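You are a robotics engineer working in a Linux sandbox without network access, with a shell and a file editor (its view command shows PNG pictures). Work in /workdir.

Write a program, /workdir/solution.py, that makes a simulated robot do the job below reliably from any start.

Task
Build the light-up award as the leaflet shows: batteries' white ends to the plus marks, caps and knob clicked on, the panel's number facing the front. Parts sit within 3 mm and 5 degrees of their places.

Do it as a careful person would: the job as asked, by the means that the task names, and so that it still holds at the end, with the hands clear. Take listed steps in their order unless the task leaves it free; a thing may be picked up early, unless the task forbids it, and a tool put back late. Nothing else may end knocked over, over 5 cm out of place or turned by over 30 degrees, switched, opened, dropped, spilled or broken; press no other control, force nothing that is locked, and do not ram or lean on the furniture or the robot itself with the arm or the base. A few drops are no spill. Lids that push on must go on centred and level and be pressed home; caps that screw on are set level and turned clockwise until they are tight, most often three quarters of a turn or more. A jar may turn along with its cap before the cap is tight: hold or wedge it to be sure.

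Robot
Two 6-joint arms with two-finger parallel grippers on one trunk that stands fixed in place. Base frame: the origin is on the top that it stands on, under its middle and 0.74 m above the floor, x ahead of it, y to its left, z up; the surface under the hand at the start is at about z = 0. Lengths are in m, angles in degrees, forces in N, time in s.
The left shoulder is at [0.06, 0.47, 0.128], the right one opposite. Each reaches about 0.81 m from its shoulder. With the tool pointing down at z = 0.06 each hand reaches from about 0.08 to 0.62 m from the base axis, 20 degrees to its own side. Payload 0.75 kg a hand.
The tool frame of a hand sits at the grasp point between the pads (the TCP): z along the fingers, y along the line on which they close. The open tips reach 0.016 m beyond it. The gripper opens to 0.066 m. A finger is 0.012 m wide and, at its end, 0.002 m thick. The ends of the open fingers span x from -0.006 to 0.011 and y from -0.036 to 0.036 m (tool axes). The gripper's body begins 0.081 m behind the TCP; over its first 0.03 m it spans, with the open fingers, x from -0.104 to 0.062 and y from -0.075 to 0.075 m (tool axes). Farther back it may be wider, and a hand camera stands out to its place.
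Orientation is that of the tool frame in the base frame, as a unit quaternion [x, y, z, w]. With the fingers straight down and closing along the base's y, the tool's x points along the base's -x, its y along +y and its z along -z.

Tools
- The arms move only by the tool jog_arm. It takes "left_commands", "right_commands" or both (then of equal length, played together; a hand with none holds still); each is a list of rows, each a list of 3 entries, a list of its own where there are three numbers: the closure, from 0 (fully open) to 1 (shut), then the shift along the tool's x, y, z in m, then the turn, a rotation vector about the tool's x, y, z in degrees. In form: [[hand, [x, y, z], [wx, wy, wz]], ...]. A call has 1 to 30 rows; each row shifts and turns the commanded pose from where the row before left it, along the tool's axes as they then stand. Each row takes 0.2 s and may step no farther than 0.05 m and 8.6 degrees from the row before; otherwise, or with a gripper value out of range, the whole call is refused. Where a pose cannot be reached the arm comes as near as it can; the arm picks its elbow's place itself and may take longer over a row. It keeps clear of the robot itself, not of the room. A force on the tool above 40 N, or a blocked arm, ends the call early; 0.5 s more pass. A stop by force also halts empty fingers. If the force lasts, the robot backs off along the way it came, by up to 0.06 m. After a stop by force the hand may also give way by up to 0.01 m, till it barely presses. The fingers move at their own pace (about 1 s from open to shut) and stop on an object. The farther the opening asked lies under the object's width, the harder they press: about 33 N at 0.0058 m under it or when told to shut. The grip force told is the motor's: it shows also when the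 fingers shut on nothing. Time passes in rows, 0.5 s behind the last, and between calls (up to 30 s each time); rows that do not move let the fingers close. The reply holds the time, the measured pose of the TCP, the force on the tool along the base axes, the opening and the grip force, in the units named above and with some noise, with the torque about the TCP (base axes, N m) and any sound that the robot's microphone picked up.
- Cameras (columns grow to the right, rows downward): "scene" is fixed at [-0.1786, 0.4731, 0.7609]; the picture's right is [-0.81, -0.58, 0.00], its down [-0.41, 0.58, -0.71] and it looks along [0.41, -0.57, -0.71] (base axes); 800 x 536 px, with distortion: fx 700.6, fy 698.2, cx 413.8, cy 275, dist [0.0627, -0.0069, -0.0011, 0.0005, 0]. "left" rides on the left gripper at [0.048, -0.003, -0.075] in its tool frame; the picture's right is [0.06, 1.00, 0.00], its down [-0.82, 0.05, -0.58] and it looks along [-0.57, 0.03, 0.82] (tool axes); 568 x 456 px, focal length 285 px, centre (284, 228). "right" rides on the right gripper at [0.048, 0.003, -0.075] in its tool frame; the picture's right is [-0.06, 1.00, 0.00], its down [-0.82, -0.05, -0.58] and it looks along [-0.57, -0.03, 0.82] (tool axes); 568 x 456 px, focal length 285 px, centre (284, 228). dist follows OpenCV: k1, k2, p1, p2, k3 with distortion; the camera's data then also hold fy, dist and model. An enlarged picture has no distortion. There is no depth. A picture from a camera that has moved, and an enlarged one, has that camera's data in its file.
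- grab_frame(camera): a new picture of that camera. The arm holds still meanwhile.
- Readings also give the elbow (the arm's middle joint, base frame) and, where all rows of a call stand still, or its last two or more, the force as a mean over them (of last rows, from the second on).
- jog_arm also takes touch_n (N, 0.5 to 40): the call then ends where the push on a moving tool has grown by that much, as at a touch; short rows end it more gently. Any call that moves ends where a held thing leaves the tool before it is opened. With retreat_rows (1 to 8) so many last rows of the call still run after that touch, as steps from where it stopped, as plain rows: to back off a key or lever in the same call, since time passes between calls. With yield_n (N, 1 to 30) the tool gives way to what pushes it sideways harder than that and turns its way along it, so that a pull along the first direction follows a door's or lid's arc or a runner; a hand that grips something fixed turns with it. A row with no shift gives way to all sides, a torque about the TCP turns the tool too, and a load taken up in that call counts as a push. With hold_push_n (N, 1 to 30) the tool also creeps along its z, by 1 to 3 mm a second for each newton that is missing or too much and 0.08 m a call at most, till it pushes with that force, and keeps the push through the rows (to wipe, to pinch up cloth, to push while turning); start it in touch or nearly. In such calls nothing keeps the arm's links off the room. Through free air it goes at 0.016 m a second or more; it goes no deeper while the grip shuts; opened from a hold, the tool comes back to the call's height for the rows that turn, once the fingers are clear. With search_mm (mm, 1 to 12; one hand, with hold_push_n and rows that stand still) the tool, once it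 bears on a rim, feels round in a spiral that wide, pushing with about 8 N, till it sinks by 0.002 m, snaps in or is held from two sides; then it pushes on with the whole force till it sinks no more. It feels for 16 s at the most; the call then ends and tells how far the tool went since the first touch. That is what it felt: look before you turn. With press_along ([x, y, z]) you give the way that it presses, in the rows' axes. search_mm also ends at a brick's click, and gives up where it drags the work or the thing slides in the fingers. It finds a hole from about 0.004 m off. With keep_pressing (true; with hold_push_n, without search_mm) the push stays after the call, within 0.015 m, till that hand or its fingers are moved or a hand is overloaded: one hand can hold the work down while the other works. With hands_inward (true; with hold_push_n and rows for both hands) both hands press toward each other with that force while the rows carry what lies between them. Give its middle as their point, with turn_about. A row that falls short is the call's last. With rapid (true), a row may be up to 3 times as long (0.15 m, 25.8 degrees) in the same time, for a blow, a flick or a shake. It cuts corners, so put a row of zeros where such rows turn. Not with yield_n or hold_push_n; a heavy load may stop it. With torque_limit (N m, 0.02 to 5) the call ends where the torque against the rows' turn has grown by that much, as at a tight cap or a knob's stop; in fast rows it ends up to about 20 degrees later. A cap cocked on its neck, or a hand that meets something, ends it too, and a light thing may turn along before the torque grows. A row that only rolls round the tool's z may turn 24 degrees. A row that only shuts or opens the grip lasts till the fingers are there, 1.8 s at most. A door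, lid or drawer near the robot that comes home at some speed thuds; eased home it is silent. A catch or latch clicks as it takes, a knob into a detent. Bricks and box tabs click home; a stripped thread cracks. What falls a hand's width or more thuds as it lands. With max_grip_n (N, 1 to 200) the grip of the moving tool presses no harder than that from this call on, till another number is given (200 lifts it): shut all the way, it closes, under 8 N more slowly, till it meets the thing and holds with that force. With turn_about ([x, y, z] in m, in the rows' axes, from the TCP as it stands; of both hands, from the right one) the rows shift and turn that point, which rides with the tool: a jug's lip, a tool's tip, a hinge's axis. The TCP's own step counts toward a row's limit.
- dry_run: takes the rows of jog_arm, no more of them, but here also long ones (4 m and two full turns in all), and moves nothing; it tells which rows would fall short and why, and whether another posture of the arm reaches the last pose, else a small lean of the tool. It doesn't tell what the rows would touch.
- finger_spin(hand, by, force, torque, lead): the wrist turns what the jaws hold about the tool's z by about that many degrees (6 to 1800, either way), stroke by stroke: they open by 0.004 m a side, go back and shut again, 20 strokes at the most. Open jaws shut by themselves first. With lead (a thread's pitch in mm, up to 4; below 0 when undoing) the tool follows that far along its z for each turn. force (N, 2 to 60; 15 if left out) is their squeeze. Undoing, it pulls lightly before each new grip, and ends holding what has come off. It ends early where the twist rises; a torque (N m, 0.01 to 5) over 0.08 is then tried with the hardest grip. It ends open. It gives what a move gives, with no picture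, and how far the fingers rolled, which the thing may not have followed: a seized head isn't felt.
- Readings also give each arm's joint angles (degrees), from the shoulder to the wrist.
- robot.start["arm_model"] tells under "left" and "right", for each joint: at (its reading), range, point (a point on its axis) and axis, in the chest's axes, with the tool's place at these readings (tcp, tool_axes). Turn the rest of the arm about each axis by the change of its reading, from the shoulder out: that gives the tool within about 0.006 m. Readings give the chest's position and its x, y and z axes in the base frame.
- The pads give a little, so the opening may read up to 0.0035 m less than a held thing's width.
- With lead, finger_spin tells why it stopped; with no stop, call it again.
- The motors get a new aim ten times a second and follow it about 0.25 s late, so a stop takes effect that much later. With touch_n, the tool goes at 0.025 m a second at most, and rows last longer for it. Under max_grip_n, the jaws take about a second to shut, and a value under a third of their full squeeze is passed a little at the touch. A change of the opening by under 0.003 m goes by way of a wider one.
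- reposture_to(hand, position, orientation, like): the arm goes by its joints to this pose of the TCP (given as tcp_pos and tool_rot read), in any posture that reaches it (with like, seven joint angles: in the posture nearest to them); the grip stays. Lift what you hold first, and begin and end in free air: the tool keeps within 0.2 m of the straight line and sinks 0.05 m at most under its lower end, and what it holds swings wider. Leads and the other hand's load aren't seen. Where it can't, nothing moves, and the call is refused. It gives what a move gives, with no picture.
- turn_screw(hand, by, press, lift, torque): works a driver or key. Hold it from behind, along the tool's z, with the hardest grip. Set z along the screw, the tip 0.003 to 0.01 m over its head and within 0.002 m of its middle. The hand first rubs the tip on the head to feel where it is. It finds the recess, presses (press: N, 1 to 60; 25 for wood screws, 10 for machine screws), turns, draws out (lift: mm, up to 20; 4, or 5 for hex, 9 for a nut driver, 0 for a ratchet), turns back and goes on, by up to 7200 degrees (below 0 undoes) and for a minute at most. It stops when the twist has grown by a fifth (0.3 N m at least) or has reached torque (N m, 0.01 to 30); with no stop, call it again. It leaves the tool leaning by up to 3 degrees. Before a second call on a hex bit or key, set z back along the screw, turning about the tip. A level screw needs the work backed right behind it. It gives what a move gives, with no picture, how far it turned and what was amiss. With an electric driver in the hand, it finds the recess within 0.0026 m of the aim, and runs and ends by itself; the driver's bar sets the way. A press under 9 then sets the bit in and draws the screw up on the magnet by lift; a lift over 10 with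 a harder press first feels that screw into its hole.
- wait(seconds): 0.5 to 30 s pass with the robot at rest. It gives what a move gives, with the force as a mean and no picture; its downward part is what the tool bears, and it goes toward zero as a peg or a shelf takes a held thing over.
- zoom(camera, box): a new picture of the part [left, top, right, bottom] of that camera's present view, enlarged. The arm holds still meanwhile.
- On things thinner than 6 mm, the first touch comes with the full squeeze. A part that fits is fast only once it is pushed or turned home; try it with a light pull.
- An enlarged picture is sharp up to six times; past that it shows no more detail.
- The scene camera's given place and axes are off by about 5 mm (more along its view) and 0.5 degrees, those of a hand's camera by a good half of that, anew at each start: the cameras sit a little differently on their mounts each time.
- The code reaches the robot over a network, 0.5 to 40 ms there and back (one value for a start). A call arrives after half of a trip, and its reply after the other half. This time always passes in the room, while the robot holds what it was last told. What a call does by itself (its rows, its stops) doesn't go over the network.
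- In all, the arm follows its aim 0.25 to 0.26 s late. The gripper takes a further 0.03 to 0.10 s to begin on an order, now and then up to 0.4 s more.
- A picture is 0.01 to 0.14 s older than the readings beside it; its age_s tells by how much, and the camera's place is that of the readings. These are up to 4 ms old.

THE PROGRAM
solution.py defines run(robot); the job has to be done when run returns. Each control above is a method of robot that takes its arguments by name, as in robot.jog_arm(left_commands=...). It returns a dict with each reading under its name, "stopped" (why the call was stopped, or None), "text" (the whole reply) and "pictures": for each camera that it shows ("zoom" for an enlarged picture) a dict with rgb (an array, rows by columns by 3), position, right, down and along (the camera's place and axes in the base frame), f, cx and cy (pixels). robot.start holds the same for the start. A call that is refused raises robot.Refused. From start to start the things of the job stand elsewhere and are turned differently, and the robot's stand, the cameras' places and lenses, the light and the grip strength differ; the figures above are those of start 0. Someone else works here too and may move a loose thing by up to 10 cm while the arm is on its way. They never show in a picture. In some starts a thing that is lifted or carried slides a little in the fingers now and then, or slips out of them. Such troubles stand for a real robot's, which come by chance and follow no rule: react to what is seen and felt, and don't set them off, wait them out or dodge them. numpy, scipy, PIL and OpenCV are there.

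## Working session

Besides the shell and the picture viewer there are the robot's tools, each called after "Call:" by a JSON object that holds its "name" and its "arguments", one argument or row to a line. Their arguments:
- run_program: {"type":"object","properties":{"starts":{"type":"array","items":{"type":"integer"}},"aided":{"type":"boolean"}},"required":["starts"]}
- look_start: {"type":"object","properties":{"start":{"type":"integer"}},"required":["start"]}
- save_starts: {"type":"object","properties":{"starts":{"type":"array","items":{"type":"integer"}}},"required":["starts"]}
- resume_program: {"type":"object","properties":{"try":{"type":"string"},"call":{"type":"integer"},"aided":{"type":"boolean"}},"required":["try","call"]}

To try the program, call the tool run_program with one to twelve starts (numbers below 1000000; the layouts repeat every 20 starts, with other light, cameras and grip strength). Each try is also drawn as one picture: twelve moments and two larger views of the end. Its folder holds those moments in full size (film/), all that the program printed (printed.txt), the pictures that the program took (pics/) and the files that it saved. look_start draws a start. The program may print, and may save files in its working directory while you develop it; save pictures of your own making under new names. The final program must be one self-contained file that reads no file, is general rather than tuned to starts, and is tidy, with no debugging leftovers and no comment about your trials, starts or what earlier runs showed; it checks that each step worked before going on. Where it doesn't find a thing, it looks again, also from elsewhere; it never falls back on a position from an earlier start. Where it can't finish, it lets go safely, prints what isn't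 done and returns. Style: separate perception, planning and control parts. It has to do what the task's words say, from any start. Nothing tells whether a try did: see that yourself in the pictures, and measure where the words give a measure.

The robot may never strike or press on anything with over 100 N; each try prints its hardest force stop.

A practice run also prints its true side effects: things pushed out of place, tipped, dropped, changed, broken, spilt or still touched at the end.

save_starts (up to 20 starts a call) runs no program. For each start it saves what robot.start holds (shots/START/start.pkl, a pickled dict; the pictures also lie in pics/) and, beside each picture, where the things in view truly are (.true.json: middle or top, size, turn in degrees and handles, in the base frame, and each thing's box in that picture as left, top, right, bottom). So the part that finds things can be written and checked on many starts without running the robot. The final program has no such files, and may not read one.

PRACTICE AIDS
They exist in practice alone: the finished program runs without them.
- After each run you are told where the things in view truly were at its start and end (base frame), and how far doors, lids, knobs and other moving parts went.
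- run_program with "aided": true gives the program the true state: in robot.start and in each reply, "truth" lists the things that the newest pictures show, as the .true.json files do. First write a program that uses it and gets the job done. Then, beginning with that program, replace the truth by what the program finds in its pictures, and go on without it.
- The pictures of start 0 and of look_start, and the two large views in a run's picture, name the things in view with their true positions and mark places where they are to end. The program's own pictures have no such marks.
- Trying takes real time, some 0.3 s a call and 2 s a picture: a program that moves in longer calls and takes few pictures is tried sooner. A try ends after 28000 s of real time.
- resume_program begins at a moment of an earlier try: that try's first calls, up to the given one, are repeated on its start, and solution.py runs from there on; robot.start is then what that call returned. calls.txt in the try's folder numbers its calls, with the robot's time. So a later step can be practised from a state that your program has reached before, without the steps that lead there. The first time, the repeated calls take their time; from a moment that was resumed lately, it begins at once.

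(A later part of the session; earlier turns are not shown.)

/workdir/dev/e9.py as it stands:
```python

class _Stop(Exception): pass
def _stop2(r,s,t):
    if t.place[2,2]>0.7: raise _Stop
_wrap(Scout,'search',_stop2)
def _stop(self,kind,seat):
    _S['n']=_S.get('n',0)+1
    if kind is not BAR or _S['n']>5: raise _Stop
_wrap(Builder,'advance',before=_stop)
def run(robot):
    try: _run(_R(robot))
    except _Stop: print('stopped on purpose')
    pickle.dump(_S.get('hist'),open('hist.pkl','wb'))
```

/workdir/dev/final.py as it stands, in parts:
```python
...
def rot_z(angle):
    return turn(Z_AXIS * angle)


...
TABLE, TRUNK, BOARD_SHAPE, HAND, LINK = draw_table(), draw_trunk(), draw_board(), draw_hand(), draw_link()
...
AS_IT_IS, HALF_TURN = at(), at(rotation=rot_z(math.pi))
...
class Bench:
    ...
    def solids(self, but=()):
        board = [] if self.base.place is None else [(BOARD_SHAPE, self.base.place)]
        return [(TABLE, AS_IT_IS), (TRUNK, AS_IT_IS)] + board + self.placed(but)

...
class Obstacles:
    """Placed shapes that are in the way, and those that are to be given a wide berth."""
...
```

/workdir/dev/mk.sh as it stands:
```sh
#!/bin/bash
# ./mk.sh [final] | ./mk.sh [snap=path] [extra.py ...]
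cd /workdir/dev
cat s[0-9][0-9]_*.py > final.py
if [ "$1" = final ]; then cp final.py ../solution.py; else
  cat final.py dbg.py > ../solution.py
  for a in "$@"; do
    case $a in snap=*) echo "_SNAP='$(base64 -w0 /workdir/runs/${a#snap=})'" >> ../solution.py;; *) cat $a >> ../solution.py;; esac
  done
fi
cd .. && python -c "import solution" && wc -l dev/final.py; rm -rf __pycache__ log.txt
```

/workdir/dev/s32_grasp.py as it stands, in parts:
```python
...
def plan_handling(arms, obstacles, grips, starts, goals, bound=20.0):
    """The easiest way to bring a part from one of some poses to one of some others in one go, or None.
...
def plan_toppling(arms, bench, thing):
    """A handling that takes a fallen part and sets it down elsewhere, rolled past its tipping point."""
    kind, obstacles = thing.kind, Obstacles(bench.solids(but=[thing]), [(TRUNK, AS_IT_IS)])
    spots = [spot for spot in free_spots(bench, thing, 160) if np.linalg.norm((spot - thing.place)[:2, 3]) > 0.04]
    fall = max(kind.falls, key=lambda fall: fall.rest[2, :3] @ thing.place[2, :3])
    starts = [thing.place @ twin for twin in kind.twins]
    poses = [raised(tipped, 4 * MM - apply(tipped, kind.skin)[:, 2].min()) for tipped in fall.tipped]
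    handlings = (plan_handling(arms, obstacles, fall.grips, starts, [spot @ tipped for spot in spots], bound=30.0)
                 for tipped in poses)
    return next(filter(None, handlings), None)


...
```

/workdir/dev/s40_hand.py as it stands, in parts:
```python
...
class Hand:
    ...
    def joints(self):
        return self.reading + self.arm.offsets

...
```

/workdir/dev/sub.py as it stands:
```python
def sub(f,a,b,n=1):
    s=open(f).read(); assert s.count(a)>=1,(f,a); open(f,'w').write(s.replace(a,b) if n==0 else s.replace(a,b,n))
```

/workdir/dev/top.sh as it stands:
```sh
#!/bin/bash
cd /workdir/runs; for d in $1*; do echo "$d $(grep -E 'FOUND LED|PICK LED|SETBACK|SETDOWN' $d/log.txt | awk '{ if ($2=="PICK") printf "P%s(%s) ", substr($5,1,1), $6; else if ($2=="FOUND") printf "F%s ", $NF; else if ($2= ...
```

```bash
cd /workdir/dev; python - <<'EOF'
from sub import sub
sub('s32_grasp.py','''    kind, obstacles = thing.kind, Obstacles(bench.solids(but=[thing]), [(TRUNK, AS_IT_IS)])
''','''    kind, solids = thing.kind, bench.solids(but=[thing])
''')
sub('s32_grasp.py','''    handlings = (plan_handling(arms, obstacles, fall.grips, starts, [spot @ tipped for spot in spots], bound=30.0)
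                 for tipped in poses)
''','''    handlings = (plan_handling(arms, obstacles, fall.grips, starts, [spot @ tipped for spot in spots], bound=30.0)
                 for obstacles in (Obstacles(solids, [(TRUNK, AS_IT_IS)]), Obstacles(solids)) for tipped in poses)
''')
EOF
./mk.sh e9.py; sed -n '/^def plan_toppling/,/^def plan_way/p' s32_grasp.py
```

```text
2430 dev/final.py
def plan_toppling(arms, bench, thing):
    """A handling that takes a fallen part and sets it down elsewhere, rolled past its tipping point."""
    kind, solids = thing.kind, bench.solids(but=[thing])
    spots = [spot for spot in free_spots(bench, thing, 160) if np.linalg.norm((spot - thing.place)[:2, 3]) > 0.04]
    fall = max(kind.falls, key=lambda fall: fall.rest[2, :3] @ thing.place[2, :3])
    starts = [thing.place @ twin for twin in kind.twins]
    poses = [raised(tipped, 4 * MM - apply(tipped, kind.skin)[:, 2].min()) for tipped in fall.tipped]
    handlings = (plan_handling(arms, obstacles, fall.grips, starts, [spot @ tipped for spot in spots], bound=30.0)
                 for obstacles in (Obstacles(solids, [(TRUNK, AS_IT_IS)]), Obstacles(solids)) for tipped in poses)
    return next(filter(None, handlings), None)


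def plan_way(arms, bench, thing, seat):
```

Call:
{"name": "run_program", "arguments": {
  "starts": [168,188,166,206,226,228,232,248]
}}

```text
start 168: the program ran to its end; ended at 346 s after 161 calls; force stops 0; side effects: none; picture: runs/045_start168/film.png
truly, at the start (base frame, m): led bar middle [0.184, 0.238, 0.007], turned 67.0 degrees; slotted cover middle [0.428, -0.315, 0.033], turned -127.0 degrees; engraved panel middle [0.492, 0.25, 0.082], turned -90.0 degrees; teal battery middle [0.535, 0.143, 0.022], turned 11.0 degrees; teal battery middle [0.231, 0.136, 0.022], turned -164.0 degrees; dome cap middle [0.279, -0.098, 0.022], turned -100.0 degrees; dome cap middle [0.292, -0.24, 0.022], turned -90.0 degrees; dimmer knob middle [0.292, -0.31, 0.023], turned -90.0 degrees; light base middle [0.357, 0.0, 0.038], turned -90.0 degrees; light kit board middle [0.377, 0.0, 0.019], turned -90.0 degrees; light-up award leaflet middle [0.675, 0.038, 0.133], turned -91.0 degrees
truly, at the end (base frame, m): led bar middle [0.236, 0.293, 0.023], turned -91.0 degrees; slotted cover middle [0.428, -0.315, 0.033], turned -127.0 degrees; engraved panel middle [0.492, 0.25, 0.082], turned -90.0 degrees; teal battery middle [0.535, 0.143, 0.022], turned 11.0 degrees; teal battery middle [0.231, 0.136, 0.022], turned -164.0 degrees; dome cap middle [0.279, -0.098, 0.022], turned -100.0 degrees; dome cap middle [0.292, -0.24, 0.022], turned -90.0 degrees; dimmer knob middle [0.292, -0.31, 0.023], turned -90.0 degrees; light base middle [0.357, 0.0, 0.038], turned -90.0 degrees; light kit board middle [0.377, 0.0, 0.019], turned -90.0 degrees
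stopped on purpose

start 188: the program ran to its end; ended at 268 s after 119 calls; force stops 0; side effects: none; picture: runs/045_start188/film.png
truly, at the start (base frame, m): led bar middle [0.184, 0.238, 0.007], turned 67.0 degrees; slotted cover middle [0.428, -0.315, 0.033], turned -127.0 degrees; engraved panel middle [0.492, 0.25, 0.082], turned -90.0 degrees; teal battery middle [0.535, 0.143, 0.022], turned 11.0 degrees; teal battery middle [0.231, 0.136, 0.022], turned -164.0 degrees; dome cap middle [0.279, -0.098, 0.022], turned -100.0 degrees; dome cap middle [0.292, -0.24, 0.022], turned -90.0 degrees; dimmer knob middle [0.292, -0.31, 0.023], turned -90.0 degrees; light base middle [0.357, 0.0, 0.038], turned -90.0 degrees; light kit board middle [0.377, 0.0, 0.019], turned -90.0 degrees; light-up award leaflet middle [0.675, 0.038, 0.133], turned -91.0 degrees
truly, at the end (base frame, m): led bar middle [0.29, 0.295, 0.023], turned -89.0 degrees; slotted cover middle [0.428, -0.315, 0.033], turned -127.0 degrees; engraved panel middle [0.492, 0.25, 0.082], turned -90.0 degrees; teal battery middle [0.535, 0.143, 0.022], turned 11.0 degrees; teal battery middle [0.231, 0.136, 0.022], turned -164.0 degrees; dome cap middle [0.279, -0.098, 0.022], turned -100.0 degrees; dome cap middle [0.292, -0.24, 0.022], turned -90.0 degrees; dimmer knob middle [0.292, -0.31, 0.023], turned -90.0 degrees; light base middle [0.357, 0.0, 0.038], turned -90.0 degrees; light kit board middle [0.377, 0.0, 0.019], turned -90.0 degrees
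stopped on purpose

start 166: the program ran to its end; ended at 271 s after 123 calls; force stops 0; side effects: none; picture: runs/045_start166/film.png
truly, at the start (base frame, m): led bar middle [0.574, 0.209, 0.007], turned 77.0 degrees; slotted cover middle [0.432, -0.386, 0.034], turned 139.0 degrees; engraved panel middle [0.492, 0.15, 0.082], turned -90.0 degrees; teal battery middle [0.263, -0.087, 0.022], turned 162.0 degrees; teal battery middle [0.397, 0.174, 0.022], turned -139.0 degrees; dome cap middle [0.277, -0.164, 0.022], turned 89.0 degrees; dome cap middle [0.292, -0.34, 0.022], turned -90.0 degrees; dimmer knob middle [0.292, -0.41, 0.023], turned -90.0 degrees; light base middle [0.357, -0.1, 0.038], turned -90.0 degrees; light kit board middle [0.377, -0.1, 0.019], turned -90.0 degrees; light-up award leaflet middle [0.661, -0.088, 0.133], turned -92.0 degrees
truly, at the end (base frame, m): led bar middle [0.295, 0.2, 0.023], turned 91.0 degrees; slotted cover middle [0.432, -0.386, 0.034], turned 139.0 degrees; engraved panel middle [0.492, 0.15, 0.082], turned -90.0 degrees; teal battery middle [0.263, -0.087, 0.022], turned 162.0 degrees; teal battery middle [0.397, 0.174, 0.022], turned -139.0 degrees; dome cap middle [0.277, -0.164, 0.022], turned 89.0 degrees; dome cap middle [0.292, -0.34, 0.022], turned -90.0 degrees; dimmer knob middle [0.292, -0.41, 0.023], turned -90.0 degrees; light base middle [0.357, -0.1, 0.038], turned -90.0 degrees; light kit board middle [0.377, -0.1, 0.019], turned -90.0 degrees
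stopped on purpose

start 206: the program ran to its end; ended at 276 s after 121 calls; force stops 0; side effects: none; picture: runs/045_start206/film.png
truly, at the start (base frame, m): led bar middle [0.574, 0.209, 0.007], turned 77.0 degrees; slotted cover middle [0.432, -0.386, 0.034], turned 139.0 degrees; engraved panel middle [0.492, 0.15, 0.082], turned -90.0 degrees; teal battery middle [0.263, -0.087, 0.022], turned 162.0 degrees; teal battery middle [0.397, 0.174, 0.022], turned -139.0 degrees; dome cap middle [0.277, -0.164, 0.022], turned 89.0 degrees; dome cap middle [0.292, -0.34, 0.022], turned -90.0 degrees; dimmer knob middle [0.292, -0.41, 0.023], turned -90.0 degrees; light base middle [0.357, -0.1, 0.038], turned -90.0 degrees; light kit board middle [0.377, -0.1, 0.019], turned -90.0 degrees; light-up award leaflet middle [0.661, -0.088, 0.133], turned -92.0 degrees
truly, at the end (base frame, m): led bar middle [0.294, 0.2, 0.023], turned 90.0 degrees; slotted cover middle [0.432, -0.386, 0.034], turned 139.0 degrees; engraved panel middle [0.492, 0.15, 0.082], turned -90.0 degrees; teal battery middle [0.263, -0.087, 0.022], turned 162.0 degrees; teal battery middle [0.397, 0.174, 0.022], turned -139.0 degrees; dome cap middle [0.277, -0.164, 0.022], turned 89.0 degrees; dome cap middle [0.292, -0.34, 0.022], turned -90.0 degrees; dimmer knob middle [0.292, -0.41, 0.023], turned -90.0 degrees; light base middle [0.357, -0.1, 0.038], turned -90.0 degrees; light kit board middle [0.377, -0.1, 0.019], turned -90.0 degrees
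stopped on purpose

start 226: the program ran to its end; ended at 275 s after 121 calls; force stops 0; side effects: none; picture: runs/045_start226/film.png
truly, at the start (base frame, m): led bar middle [0.574, 0.209, 0.007], turned 77.0 degrees; slotted cover middle [0.432, -0.386, 0.034], turned 139.0 degrees; engraved panel middle [0.492, 0.15, 0.082], turned -90.0 degrees; teal battery middle [0.263, -0.087, 0.022], turned 162.0 degrees; teal battery middle [0.397, 0.174, 0.022], turned -139.0 degrees; dome cap middle [0.277, -0.164, 0.022], turned 89.0 degrees; dome cap middle [0.292, -0.34, 0.022], turned -90.0 degrees; dimmer knob middle [0.292, -0.41, 0.023], turned -90.0 degrees; light base middle [0.357, -0.1, 0.038], turned -90.0 degrees; light kit board middle [0.377, -0.1, 0.019], turned -90.0 degrees; light-up award leaflet middle [0.661, -0.088, 0.133], turned -92.0 degrees
truly, at the end (base frame, m): led bar middle [0.293, 0.2, 0.023], turned 90.0 degrees; slotted cover middle [0.432, -0.386, 0.034], turned 139.0 degrees; engraved panel middle [0.492, 0.15, 0.082], turned -90.0 degrees; teal battery middle [0.263, -0.087, 0.022], turned 162.0 degrees; teal battery middle [0.397, 0.174, 0.022], turned -139.0 degrees; dome cap middle [0.277, -0.164, 0.022], turned 89.0 degrees; dome cap middle [0.292, -0.34, 0.022], turned -90.0 degrees; dimmer knob middle [0.292, -0.41, 0.023], turned -90.0 degrees; light base middle [0.357, -0.1, 0.038], turned -90.0 degrees; light kit board middle [0.377, -0.1, 0.019], turned -90.0 degrees
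stopped on purpose

start 228: the program ran to its end; ended at 351 s after 164 calls; force stops 0; side effects: none; picture: runs/045_start228/film.png
truly, at the start (base frame, m): led bar middle [0.184, 0.238, 0.007], turned 67.0 degrees; slotted cover middle [0.428, -0.315, 0.033], turned -127.0 degrees; engraved panel middle [0.492, 0.25, 0.082], turned -90.0 degrees; teal battery middle [0.535, 0.143, 0.022], turned 11.0 degrees; teal battery middle [0.231, 0.136, 0.022], turned -164.0 degrees; dome cap middle [0.279, -0.098, 0.022], turned -100.0 degrees; dome cap middle [0.292, -0.24, 0.022], turned -90.0 degrees; dimmer knob middle [0.292, -0.31, 0.023], turned -90.0 degrees; light base middle [0.357, 0.0, 0.038], turned -90.0 degrees; light kit board middle [0.377, 0.0, 0.019], turned -90.0 degrees; light-up award leaflet middle [0.675, 0.038, 0.133], turned -91.0 degrees
truly, at the end (base frame, m): led bar middle [0.236, 0.29, 0.023], turned -90.0 degrees; slotted cover middle [0.428, -0.315, 0.033], turned -127.0 degrees; engraved panel middle [0.492, 0.25, 0.082], turned -90.0 degrees; teal battery middle [0.535, 0.143, 0.022], turned 11.0 degrees; teal battery middle [0.231, 0.136, 0.022], turned -164.0 degrees; dome cap middle [0.279, -0.098, 0.022], turned -100.0 degrees; dome cap middle [0.292, -0.24, 0.022], turned -90.0 degrees; dimmer knob middle [0.292, -0.31, 0.023], turned -90.0 degrees; light base middle [0.357, 0.0, 0.038], turned -90.0 degrees; light kit board middle [0.377, 0.0, 0.019], turned -90.0 degrees
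stopped on purpose

start 232: the program ran to its end; ended at 304 s after 135 calls; force stops 0; side effects: none; picture: runs/045_start232/film.png
truly, at the start (base frame, m): led bar middle [0.143, 0.256, 0.007], turned -96.0 degrees; slotted cover middle [0.39, -0.235, 0.032], turned 53.0 degrees; engraved panel middle [0.442, 0.35, 0.082], turned -90.0 degrees; teal battery middle [0.432, 0.122, 0.022], turned -21.0 degrees; teal battery middle [0.396, 0.061, 0.022], turned -149.0 degrees; dome cap middle [0.242, -0.08, 0.022], turned -90.0 degrees; dome cap middle [0.242, -0.14, 0.022], turned -90.0 degrees; dimmer knob middle [0.23, -0.229, 0.023], turned 6.0 degrees; light base middle [0.307, 0.1, 0.038], turned -90.0 degrees; light kit board middle [0.327, 0.1, 0.019], turned -90.0 degrees; light-up award leaflet middle [0.617, 0.068, 0.133], turned -90.0 degrees
truly, at the end (base frame, m): led bar middle [0.192, 0.199, 0.023], turned 90.0 degrees; slotted cover middle [0.39, -0.235, 0.032], turned 53.0 degrees; engraved panel middle [0.442, 0.35, 0.082], turned -90.0 degrees; teal battery middle [0.432, 0.122, 0.022], turned -21.0 degrees; teal battery middle [0.396, 0.061, 0.022], turned -149.0 degrees; dome cap middle [0.242, -0.08, 0.022], turned -90.0 degrees; dome cap middle [0.242, -0.14, 0.022], turned -90.0 degrees; dimmer knob middle [0.23, -0.229, 0.023], turned 6.0 degrees; light base middle [0.307, 0.1, 0.038], turned -90.0 degrees; light kit board middle [0.327, 0.1, 0.019], turned -90.0 degrees
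While fitting the LED bar, it is no longer where it was seen.
stopped on purpose

start 248: the program ran to its end; ended at 252 s after 120 calls; force stops 0; side effects: none; picture: runs/045_start248/film.png
truly, at the start (base frame, m): led bar middle [0.184, 0.238, 0.007], turned 67.0 degrees; slotted cover middle [0.428, -0.315, 0.033], turned -127.0 degrees; engraved panel middle [0.492, 0.25, 0.082], turned -90.0 degrees; teal battery middle [0.535, 0.143, 0.022], turned 11.0 degrees; teal battery middle [0.231, 0.136, 0.022], turned -164.0 degrees; dome cap middle [0.279, -0.098, 0.022], turned -100.0 degrees; dome cap middle [0.292, -0.24, 0.022], turned -90.0 degrees; dimmer knob middle [0.292, -0.31, 0.023], turned -90.0 degrees; light base middle [0.357, 0.0, 0.038], turned -90.0 degrees; light kit board middle [0.377, 0.0, 0.019], turned -90.0 degrees; light-up award leaflet middle [0.675, 0.038, 0.133], turned -91.0 degrees
truly, at the end (base frame, m): led bar middle [0.291, 0.291, 0.023], turned -88.0 degrees; slotted cover middle [0.428, -0.315, 0.033], turned -127.0 degrees; engraved panel middle [0.492, 0.25, 0.082], turned -90.0 degrees; teal battery middle [0.535, 0.143, 0.022], turned 11.0 degrees; teal battery middle [0.231, 0.136, 0.022], turned -164.0 degrees; dome cap middle [0.279, -0.098, 0.022], turned -100.0 degrees; dome cap middle [0.292, -0.24, 0.022], turned -90.0 degrees; dimmer knob middle [0.292, -0.31, 0.023], turned -90.0 degrees; light base middle [0.357, 0.0, 0.038], turned -90.0 degrees; light kit board middle [0.377, 0.0, 0.019], turned -90.0 degrees; light-up award leaflet middle [0.675, 0.038, 0.133], turned -91.0 degrees
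stopped on purpose
```

```bash
cd /workdir/dev; ./top.sh 045 v
```

```text
045_start166 Pl(STOP) down F1.00 
[106]     l bear_down [289.3 226.1  33.3] b 10.0 w 15.0 part [
[107]     l open_to [289.6 225.6  33.5] b 13.4 w 17.7
[108]     l open_to [284.8 225.7  34.5] b 12.0 w 17.7
[109]     l open_to [284.9 225.8  34.5] b 13.4 w 21.8
045_start168 Pl(STOP) down F0.00 Pl(STOP) down F1.00 
[103]     l bear_down [281.5 270.9  33.6] b 6.7 w 15.0 part [-
[104]     l open_to [282.  270.1  35.3] b -5.3 w 18.0
[105]     l open_to [271.8 270.5  33.7] b 3.4 w 17.1
[106]     l open_to [272.3 270.5  34.6] b 6.3 w 19.8
[107]     l follow [237.4 270.8  54.1] b -12.3 w 22.2
--
[145]     l bear_down [230.8 268.3  33.8] b 10.6 w 15.0 part [
[146]     l open_to [231.3 267.7  34.5] b -7.2 w 18.0
[147]     l open_to [223.8 268.8  33.3] b 7.4 w 17.1
[148]     l open_to [223.4 268.9  33.8] b 7.3 w 18.9
[149]     l follow [190.5 263.3  54.3] b -15.4 w 21.9
045_start188 Pl(STOP) down F1.00 
[102]     l open_to [280.8 273.5  33.7] b 7.7 w 16.8
[103]     l open_to [274.7 274.2  33.8] b 9.0 w 17.1
[104]     l open_to [274.1 274.   34.7] b 9.0 w 19.1
[105]     l follow [239.5 273.9  54.3] b -12.4 w 22.3
045_start206 Pl(STOP) down F1.00 
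[105]     l bear_down [288.7 226.3  33.6] b 5.4 w 15.0 part [-
[106]     l open_to [288.8 226.5  33.2] b 3.6 w 17.7
[107]     l open_to [282.6 225.4  33.9] b 8.1 w 17.7
[108]     l open_to [282.5 225.5  34. ] b 9.8 w 21.8
045_start226 Pl(STOP) down F1.00 
[105]     l bear_down [289.9 226.6  33. ] b 4.6 w 14.8 part [-
[106]     l open_to [290.4 226.8  33.4] b 6.1 w 18.2
[107]     l open_to [283.6 225.9  34.1] b 8.9 w 17.9
[108]     l open_to [283.4 225.9  34. ] b -5.5 w 21.7
045_start228 Pl(STOP) down F0.00 Pl(STOP) down F1.00 
[106]     l bear_down [281.7 271.3  34. ] b 13.2 w 15.0 part [
[107]     l open_to [282.3 270.9  35.3] b -5.8 w 18.0
[108]     l open_to [276.3 271.   33.9] b 11.7 w 18.0
[109]     l open_to [276.  271.2  34.7] b 9.7 w 19.7
[110]     l follow [239.9 269.7  55.7] b -12.6 w 21.8
--
[147]     l bear_down [228.6 267.   34.7] b 10.1 w 15.0 part [
[148]     l open_to [229.4 266.5  35.3] b -7.6 w 18.0
[149]     l open_to [220.9 267.7  33.2] b 2.7 w 16.7
[150]     l open_to [220.1 266.4  34. ] b 5.3 w 18.7
[151]     l follow [185.7 259.9  52.7] b -15.3 w 21.8
045_start232 Pl(STOP) setback F0.00 Pl(STOP) down F1.00 
[119]     l open_to [178.1 190.1  31.3] b 4.0 w 16.8
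[120]     l open_to [172.4 192.   31.6] b 5.9 w 17.5
[121]     l open_to [171.6 192.2  32.7] b 5.2 w 20.3
045_start248 Pl(STOP) down F1.00 
[105]     l bear_down [282.8 271.5  34.1] b 7.9 w 15.0 part [-
[106]     l open_to [282.9 271.4  33.8] b 8.7 w 17.5
[107]     l open_to [275.3 272.9  34. ] b 8.7 w 17.5
[108]     l open_to [275.2 273.1  34.6] b 8.3 w 20.0
```

```bash
cd /workdir/dev && cat mk.sh && ./mk.sh final && python lint.py; wc -l ../solution.py; ls ../runs | tail -5
```

```text
#!/bin/bash
# ./mk.sh [final] | ./mk.sh [snap=path] [extra.py ...]
cd /workdir/dev
cat s[0-9][0-9]_*.py > final.py
if [ "$1" = final ]; then cp final.py ../solution.py; else
  cat final.py dbg.py > ../solution.py
  for a in "$@"; do
    case $a in snap=*) echo "_SNAP='$(base64 -w0 /workdir/runs/${a#snap=})'" >> ../solution.py;; *) cat $a >> ../solution.py;; esac
  done
fi
cd .. && python -c "import solution" && wc -l dev/final.py; rm -rf __pycache__ log.txt
2430 dev/final.py
unused def run 2423
shadows chain {'rolled'}
2430 ../solution.py
045_start206
045_start226
045_start228
045_start232
045_start248
```

```bash
cd /workdir/dev && grep -n "rolled" s*.py
```

```text
s05_kin.py:28:        rolled = fore @ rot_z(joints[3])
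s05_kin.py:29:        tool = rolled @ rot_y(joints[4]) @ rot_z(joints[5])
s05_kin.py:33:        axes = np.array([Z_AXIS, waist[:, 1], waist[:, 1], fore[:, 2], rolled[:, 1], tool[:, 2]])
s12_kinds.py:73:    """The bar is taken by its upper edge, and rolled as far as the gripper's body allows, best beyond the board."""
s32_grasp.py:15:def rolled(tool):
s32_grasp.py:23:    way += [tool @ pose([0, 0, -HOVER - 0.01])] * int(rolled(tool))
s32_grasp.py:69:    """A handling that takes a fallen part and sets it down elsewhere, rolled past its tipping point."""
s60_job.py:166:        if rolled(goal):
s60_job.py:172:        """A part that was rolled onto an edge could fall back. So the jaws barely open, and the upper finger, going
```

```bash
cd /workdir/dev && cat s60_job.py
```

```text
# ======================================================================================================================
# The job
# ======================================================================================================================

TROUBLES = (Setback, ValueError, cv2.error)     # the last two: pictures that show too little to compute with
TRIES = 12              # handlings and setbacks for one seat
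REPEAT_COST = 1.5       # the surcharge on a hand for each try that it has had at a part, after the first
DITHERS = ((0, 0), (0.7, 0), (-0.7, 0), (0, 0), (0, 0.6), (0, -0.6))    # mm along and across the jaws, by approach


def squared_up(hold, grip):
    """A part's pose in the tool's frame once the jaws have centred it and turned it flat against them."""
    across = grip.holding[:3, 1]
    rotation = turn_onto(hold[:3, :3] @ across, Y_AXIS) @ hold[:3, :3]
    pinched = apply(grip.holding, FINGERTIPS)
    return pose(apply(hold, pinched) * [1, 0, 1] - rotation @ pinched, rotation)


def sits_in(kind, seat, place):
    """Whether a part at a place is down in a seat, within what the seat's play and the camera's error explain."""
    if place is None:
        return False
    miss = min((difference(seat @ twin, place, kind.middle) for twin in kind.twins), key=lambda miss: abs(miss[5]))
    height = (apply(place, kind.skin)[:, 2] - apply(seat, kind.skin)[:, 2]).max()
    return np.linalg.norm(miss[:2]) < 4.5 * MM and abs(miss[5]) < 10 * DEG and height < 4 * MM


class Builder:
    """Takes the leaflet's steps in their order, and repeats one that did not work."""

    def __init__(self, robot):
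        self.bench = Bench()
        self.crew = Crew(robot, self.bench)
        self.scout = Scout(self.crew)
        self.uses = collections.Counter()       # of each arm, since the last part was built in

    def build(self):
        if not any(self.attempt('finding the kit', self.scout.survey) for _ in range(3)):
            raise Setback('the kit was not found')
        tries = collections.Counter()
        while self.bench.open_seats():
            kind, index = step = self.bench.open_seats()[0]
            tries[step] += 1
            if tries[step] > TRIES:
                raise Setback(f'fitting the {kind.name} did not work')
            self.attempt(f'fitting the {kind.name}', self.advance, kind, kind.seats[index])

    def attempt(self, title, step, *arguments):
        try:
            self.free_hands()
            step(*arguments)
        except TROUBLES as trouble:
            print(f'While {title}, {trouble}.')
            return False
        return True

    def choose(self, kind, seat):
        """The loose part that is easiest to bring to a seat, and the first handling on its way."""
        loose = [thing for thing in self.bench.of_kind(kind) if thing.seat is None]
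        for thing in loose:
            if not thing.sure:
                self.scout.search(thing)
        arms = {arm: REPEAT_COST * max(self.uses[arm] - 1, 0) for arm in self.crew.arms}
        ways = [(thing, plan_way(arms, self.bench, thing, self.bench.base.place @ seat)) for thing in loose]
        thing, handling = min(ways, key=lambda way: way[1].cost if way[1] else math.inf)
        if handling is None:
            self.scout.review()
            raise Setback('no hand can get at it')
        self.uses[handling.arm] += 1
        return thing, handling

    def advance(self, kind, seat):
        """Brings a loose part one handling nearer to a seat."""
        thing, handling = self.choose(kind, seat)
        hand = self.crew.hands[self.crew.arms.index(handling.arm)]
        self.crew.park(hand.partner)
        gauge = (Onlooker if kind is PANEL else Gauge)(self.crew, hand, kind,
                                                       inverse(self.bench.base.place) @ handling.goal)
        if kind is COVER and handling.final and not sits_in(kind, handling.goal, thing.place):
            self.look_inside(hand, gauge, handling.goal @ handling.grip.holding)
        hand.grip, thing.place = handling.grip, handling.start
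        self.sight_before_taking(hand, thing, gauge)
        if handling.final and sits_in(kind, handling.goal, thing.place):
            self.verify(hand, thing, gauge, hand.snaps)
        elif handling.final:
            self.pick(hand, thing)
            self.insert(hand, thing, gauge)
        else:
            self.pick(hand, thing)
            self.set_down(hand, handling.goal @ inverse(hand.hold))

    def look_inside(self, hand, gauge, tool):
        """Sights the base from above the pose at which the cover will hide it, and checks what is built into it."""
        self.crew.go(hand, raised(tool, COVER.lead_in + SIGHTING_HEIGHT))
        hand.open_to(FULL_OPENING)
        view = gauge.sight_base()
        for thing in self.bench.parts:
            if thing.seat is not None and view.share_shown(apply(gauge.base @ thing.seat, thing.kind.skin)) > 0.6:
                if gauge.find_part(view, thing.kind, thing.seat) is None:
                    thing.seat, thing.sure = None, False
                    raise Setback(f'the {thing.kind.name} under it is not in its seat')

    # ---- taking a part, and putting it down

    def sight_before_taking(self, hand, thing, gauge):
        """Hovers over a part and measures where it is; a panel that was left in the slot is seen by the other hand."""
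        hand.open_to(hand.grip.taking)
        self.crew.go(hand, raised(thing.place @ hand.grip.closing, HOVER))
        if thing.kind is PANEL and self.bench.base.covers(thing.place[:3, 3]):
            self.note_at_seat(thing, gauge.sight_part())
        else:
            self.sight_loose(hand, thing)

    def sight_loose(self, hand, thing):
        kind, last = STAND if thing.kind is PANEL else thing.kind, thing.place
        view = hand.look_at(apply(last, kind.shape.corners()), 16 * MM)
        guesses = [pose(last[:3, 3], rot_z(yaw * DEG) @ last[:3, :3])
                   for yaw in ((0,) if kind in (CAP, KNOB) else (0, -5, 5))]
        height = 0.4 if fallen(last) else 3     # a fallen part's edges tell its height less well than the ground does
        doubts = np.array([10, 10, height]) * MM, np.array([1.5, 1.5, 6]) * DEG
        fit = match_lying(view, kind, guesses, 13 * MM, doubts, self.bench.placed(but=[thing]))
        if fit.support < 0.55:
            thing.sure = False
            raise Setback('it is no longer where it was seen')
        thing.place = upright(kind, fit.place)
        if kind is BATTERY and wrong_way_round(view, thing.place):
            thing.place = thing.place @ HALF_TURN
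            raise Setback('it lies the other way round')
        shift = difference(last, thing.place, kind.middle)
        if np.linalg.norm(shift[:3]) > 8 * MM or np.linalg.norm(shift[3:]) > 9 * DEG:
            raise Setback('it does not lie quite as it was seen')

    def pick(self, hand, thing):
        grip = hand.grip
        goal = thing.place @ grip.closing
        hand.slide(raised(goal, 0.02))
        hand.aim(goal, FINGERTIPS, tolerance((1.8, 1.8, 4), 2.5), 3 * MM)
        if hand.sink_to(goal, FINGERTIPS, 1 * MM) < 4 * MM:
            hand.shut()
        if abs(hand.width + 1.5 * MM - grip.width) > 3.5 * MM:
            hand.open_to(grip.taking)
            hand.rise(HOVER)
            thing.sure = False
            raise Setback('the fingers did not get it')
        hand.held, hand.taken_at = thing, hand.tool
        hand.hold = squared_up(inverse(hand.tool) @ thing.place, grip)
        hand.rise(HOVER if thing.kind is PANEL else SIGHTING_HEIGHT)
        if thing.kind is not PANEL and not fallen(thing.place):
            weigh_up(hand)

    def set_down(self, hand, goal):
        """Lowers the held part, with the tool at a goal, until it touches; the fingers leave it lengthwise."""
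        thing = hand.held
        rim = raised(goal, STAND_DEPTH * MM * (thing.kind is PANEL))
        self.crew.go(hand, raised(rim, SIGHTING_HEIGHT))
        hand.aim(rim, FINGERTIPS, tolerance(4, 1.5), 6 * MM)
        if thing.kind is PANEL:
            hand.feel_in(rim, apply(hand.hold, PANEL.foot), tolerance((1, 2, 50), 4, thing.place))
        hand.bear_down(hand.TOUCH, goal[2, 3] - 15 * MM)
        if thing.kind is not PANEL:
            place = upright(thing.kind, hand.tool @ hand.hold)
            thing.place = self.bench.grounded(thing.kind, place)
            thing.sure = thing.kind is not BAR and angle_between(place[:3, 2], Z_AXIS) < 8 * DEG
        if rolled(goal):
            self.draw_over(hand)
        hand.open_to(hand.grip.leaving)
        hand.slide(hand.tool @ pose([0, 0, -HOVER]))

    def draw_over(self, hand):
        """A part that was rolled onto an edge could fall back. So the jaws barely open, and the upper finger, going
        back level, draws it over."""
        hand.open_to(hand.width + 3.1 * MM)
        hand.drift(-(12 * unit(hand.tool[:3, 2] * [1, 1, 0]) + Z_AXIS) * MM)

    def free_hands(self):
        """Puts back what a hand still holds after a setback, and notes where anything fell that it lost."""
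        for hand in self.crew.hands:
            if hand.held and hand.still_holds():
                self.set_down(hand, hand.taken_at)
            elif hand.held:
                self.write_off(hand.held, hand.tool @ hand.hold)
                hand.open_to(hand.grip.taking)

    def write_off(self, thing, near):
        """Notes that a part has to be sought, under a pose; the panel can be taken only from its stand."""
        thing.sure = False
        if thing.kind is not PANEL:
            thing.place = pose([*near[:2, 3], self.bench.ground(near[:2, 3])], near[:3, :3])

    # ---- building a part in

    def insert(self, hand, thing, gauge):
        kind, snaps = thing.kind, hand.snaps
        self.crew.go(hand, gauge.lookout())
        for dither in DITHERS:
            try:
                if self.approach(hand, gauge, rot_z(heading(hand.tool[:3, 0]))[:, :2] @ dither * MM):
                    break
            except Setback as setback:
                print(f'While bringing in the {kind.name}, {setback}.')
                if not hand.still_holds():
                    break
            hand.rise(SIGHTING_HEIGHT - hand.height_over(gauge.entry(), gauge.foot()))
            if np.linalg.norm(tolerance(10, 12) @ difference(AS_IT_IS, hand.hold @ hand.grip.holding, FINGERTIPS)) > 1:
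                raise Setback('it has slid too far in the fingers')
        else:
            raise Setback('it does not go in')
        if kind is PANEL and hand.still_holds():
            thing.place = self.bench.base.place @ gauge.seat
            self.leave_upright(hand, gauge)
        else:
            self.write_off(thing, hand.tool @ hand.hold)
        hand.open_to(hand.grip.leaving)
        hand.rise(HOVER)
        self.verify(hand, thing, gauge, snaps)

    def approach(self, hand, gauge, aside):
        """One try at bringing the held part down into its seat and pushing it home."""
        kind = gauge.kind
        for _ in range(3):
            gauge.sight_from_above()
            if np.linalg.norm(tolerance(8, 4) @ difference(hand.tool, gauge.lookout())) < 1:
                break
            hand.slide(gauge.lookout())
        hand.aim(gauge.entry(), gauge.foot(), tolerance((1.5, 1.5, 4), (1, 1, kind.play[4] + 0.3)), 10 * MM)
        hand.sink_to(gauge.entry(), gauge.foot(), 7 * MM)
        gauge.sight_from_near()
        entry, foot = shifted(gauge.entry(), aside), gauge.foot()
        if not hand.feel_in(entry, foot, tolerance((*kind.play[:2], 100), kind.play[2:], gauge.base)):
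            return False
        snapped = hand.push_down(kind.push, entry[2, 3] - kind.lead_in - 8 * MM)
        return snapped or hand.height_over(entry, foot) + kind.lead_in < 2.5 * MM

    def leave_upright(self, hand, gauge):
        """The slot has play enough for the panel to stay leaning; between barely open fingers it rights itself."""
        for _ in range(5):
            hand.open_to(hand.grip.width + 2.5 * MM)
            hand.open_to(hand.grip.leaving)
            place = gauge.sight_part()
            lean = 0.0 if place is None else difference(gauge.seat, place, PANEL.middle)[0]
            if abs(lean) < 1.5 * MM:
                break
            goal = shifted(hand.tool, -0.6 * lean * gauge.base[:3, 0])
            hand.home_in(goal, FINGERTIPS, tolerance((0.6, 3, 10), 5, gauge.base), joints=hand.FINE_JOINTS)

    def verify(self, hand, thing, gauge, snaps):
        """Looks whether a part that was let go sits in its seat, and presses one home that has not snapped in."""
        kind = thing.kind
        place = gauge.sight_part()
        over_seat = place is not None and np.linalg.norm(place[:2, 3] - gauge.aimed[:2, 3]) < 4.5 * MM
        if kind.clicks and over_seat and (hand.snaps == snaps or not sits_in(kind, gauge.aimed, place)):
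            self.press(hand, gauge)
            place = gauge.sight_part()
        self.note_at_seat(thing, place)
        if not sits_in(kind, gauge.aimed, place):
            raise Setback('it is not down in its seat')
        thing.place, thing.seat = self.bench.base.place @ gauge.seat, gauge.seat
        self.uses.clear()

    def note_at_seat(self, thing, place):
        if place is None:
            raise Setback('it is not to be seen in its seat')
        thing.place, thing.sure = self.bench.base.place @ place, True

    def press(self, hand, gauge):
        """Presses on the top of a part with the shut fingers."""
        goal = pose(apply(gauge.base @ gauge.aimed, gauge.kind.top), hand.tool[:3, :3]) @ pose(-FINGERTIPS)
        hand.shut()
        hand.aim(goal, FINGERTIPS, tolerance((1.5, 1.5, 4), 10), 12 * MM)
        hand.push_down(gauge.kind.push + 6, goal[2, 3] - 6 * MM)
        hand.rise(HOVER)
        hand.open_to(hand.grip.taking)

    # ---- the end

    def stand_clear(self):
        """Lets go of anything still held, at worst on what lies under it, and takes both hands out of the way."""
        with contextlib.suppress(*TROUBLES):
            self.free_hands()
        for hand in sorted(self.crew.hands, key=lambda hand: hand.tool[2, 3]):
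            with contextlib.suppress(*TROUBLES):
                if hand.held:
                    hand.push_down(hand.TOUCH, 0.0)
                    hand.open_to(hand.grip.taking)
                self.crew.park(hand)

    def undone(self):
        return [thing.kind.name for thing in self.bench.parts if thing.seat is None]


def run(robot):
    builder = Builder(robot)
    try:
        builder.build()
    except (Setback, robot.Refused) as trouble:
        print(f'Giving up: {trouble}.')
    builder.stand_clear()
    print(f"Not built in: {', '.join(builder.undone())}." if builder.undone() else 'The award is built.')
```

```bash
cd /workdir/dev && sed -n 20,36p s05_kin.py && sed -i '28,33s/rolled/wrist/g' s05_kin.py && sed -n 20,36p s05_kin.py && ./mk.sh final && python lint.py; ./mk.sh
```

```text
    def from_reading(self, angles):
        return np.delete(angles, 2) * DEG * self.signs

    def chain(self, joints):
        """Where each joint is, where its axis points, and the tool's pose."""
        waist = rot_z(joints[0])
        upper = waist @ rot_y(joints[1])
        fore = upper @ rot_y(joints[2])
        rolled = fore @ rot_z(joints[3])
        tool = rolled @ rot_y(joints[4]) @ rot_z(joints[5])
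        elbow = self.shoulder + upper @ self.UPPER_ARM
        wrist = elbow + fore[:, 2] * self.FOREARM
        points = np.array([self.shoulder, self.shoulder, elbow, wrist, wrist, wrist])
        axes = np.array([Z_AXIS, waist[:, 1], waist[:, 1], fore[:, 2], rolled[:, 1], tool[:, 2]])
        return points, axes, pose(wrist + tool[:, 2] * self.WRIST, tool)

    def tool(self, joints):
    def from_reading(self, angles):
        return np.delete(angles, 2) * DEG * self.signs

    def chain(self, joints):
        """Where each joint is, where its axis points, and the tool's pose."""
        waist = rot_z(joints[0])
        upper = waist @ rot_y(joints[1])
        fore = upper @ rot_y(joints[2])
        wrist = fore @ rot_z(joints[3])
        tool = wrist @ rot_y(joints[4]) @ rot_z(joints[5])
        elbow = self.shoulder + upper @ self.UPPER_ARM
        wrist = elbow + fore[:, 2] * self.FOREARM
        points = np.array([self.shoulder, self.shoulder, elbow, wrist, wrist, wrist])
        axes = np.array([Z_AXIS, waist[:, 1], waist[:, 1], fore[:, 2], wrist[:, 1], tool[:, 2]])
        return points, axes, pose(wrist + tool[:, 2] * self.WRIST, tool)

    def tool(self, joints):
2430 dev/final.py
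unused def run 2423
2430 dev/final.py
```

```bash
cd /workdir/dev && python - <<'E'
from sub import sub
sub('s05_kin.py','''        wrist = fore @ rot_z(joints[3])
        tool = wrist @ rot_y''','''        twisted = fore @ rot_z(joints[3])
        tool = twisted @ rot_y''')
sub('s05_kin.py','fore[:, 2], wrist[:, 1], tool','fore[:, 2], twisted[:, 1], tool')
E
sed -n 23,35p s05_kin.py; diff old5/s05_kin.py s05_kin.py; ./mk.sh final && python lint.py; ./mk.sh
```

```text
    def chain(self, joints):
        """Where each joint is, where its axis points, and the tool's pose."""
        waist = rot_z(joints[0])
        upper = waist @ rot_y(joints[1])
        fore = upper @ rot_y(joints[2])
        twisted = fore @ rot_z(joints[3])
        tool = twisted @ rot_y(joints[4]) @ rot_z(joints[5])
        elbow = self.shoulder + upper @ self.UPPER_ARM
        wrist = elbow + fore[:, 2] * self.FOREARM
        points = np.array([self.shoulder, self.shoulder, elbow, wrist, wrist, wrist])
        axes = np.array([Z_AXIS, waist[:, 1], waist[:, 1], fore[:, 2], twisted[:, 1], tool[:, 2]])
        return points, axes, pose(wrist + tool[:, 2] * self.WRIST, tool)

28,29c28,29
<         rolled = fore @ rot_z(joints[3])
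<         tool = rolled @ rot_y(joints[4]) @ rot_z(joints[5])
---
>         twisted = fore @ rot_z(joints[3])
>         tool = twisted @ rot_y(joints[4]) @ rot_z(joints[5])
33c33
<         axes = np.array([Z_AXIS, waist[:, 1], waist[:, 1], fore[:, 2], rolled[:, 1], tool[:, 2]])
---
>         axes = np.array([Z_AXIS, waist[:, 1], waist[:, 1], fore[:, 2], twisted[:, 1], tool[:, 2]])
2430 dev/final.py
unused def run 2423
2430 dev/final.py
```

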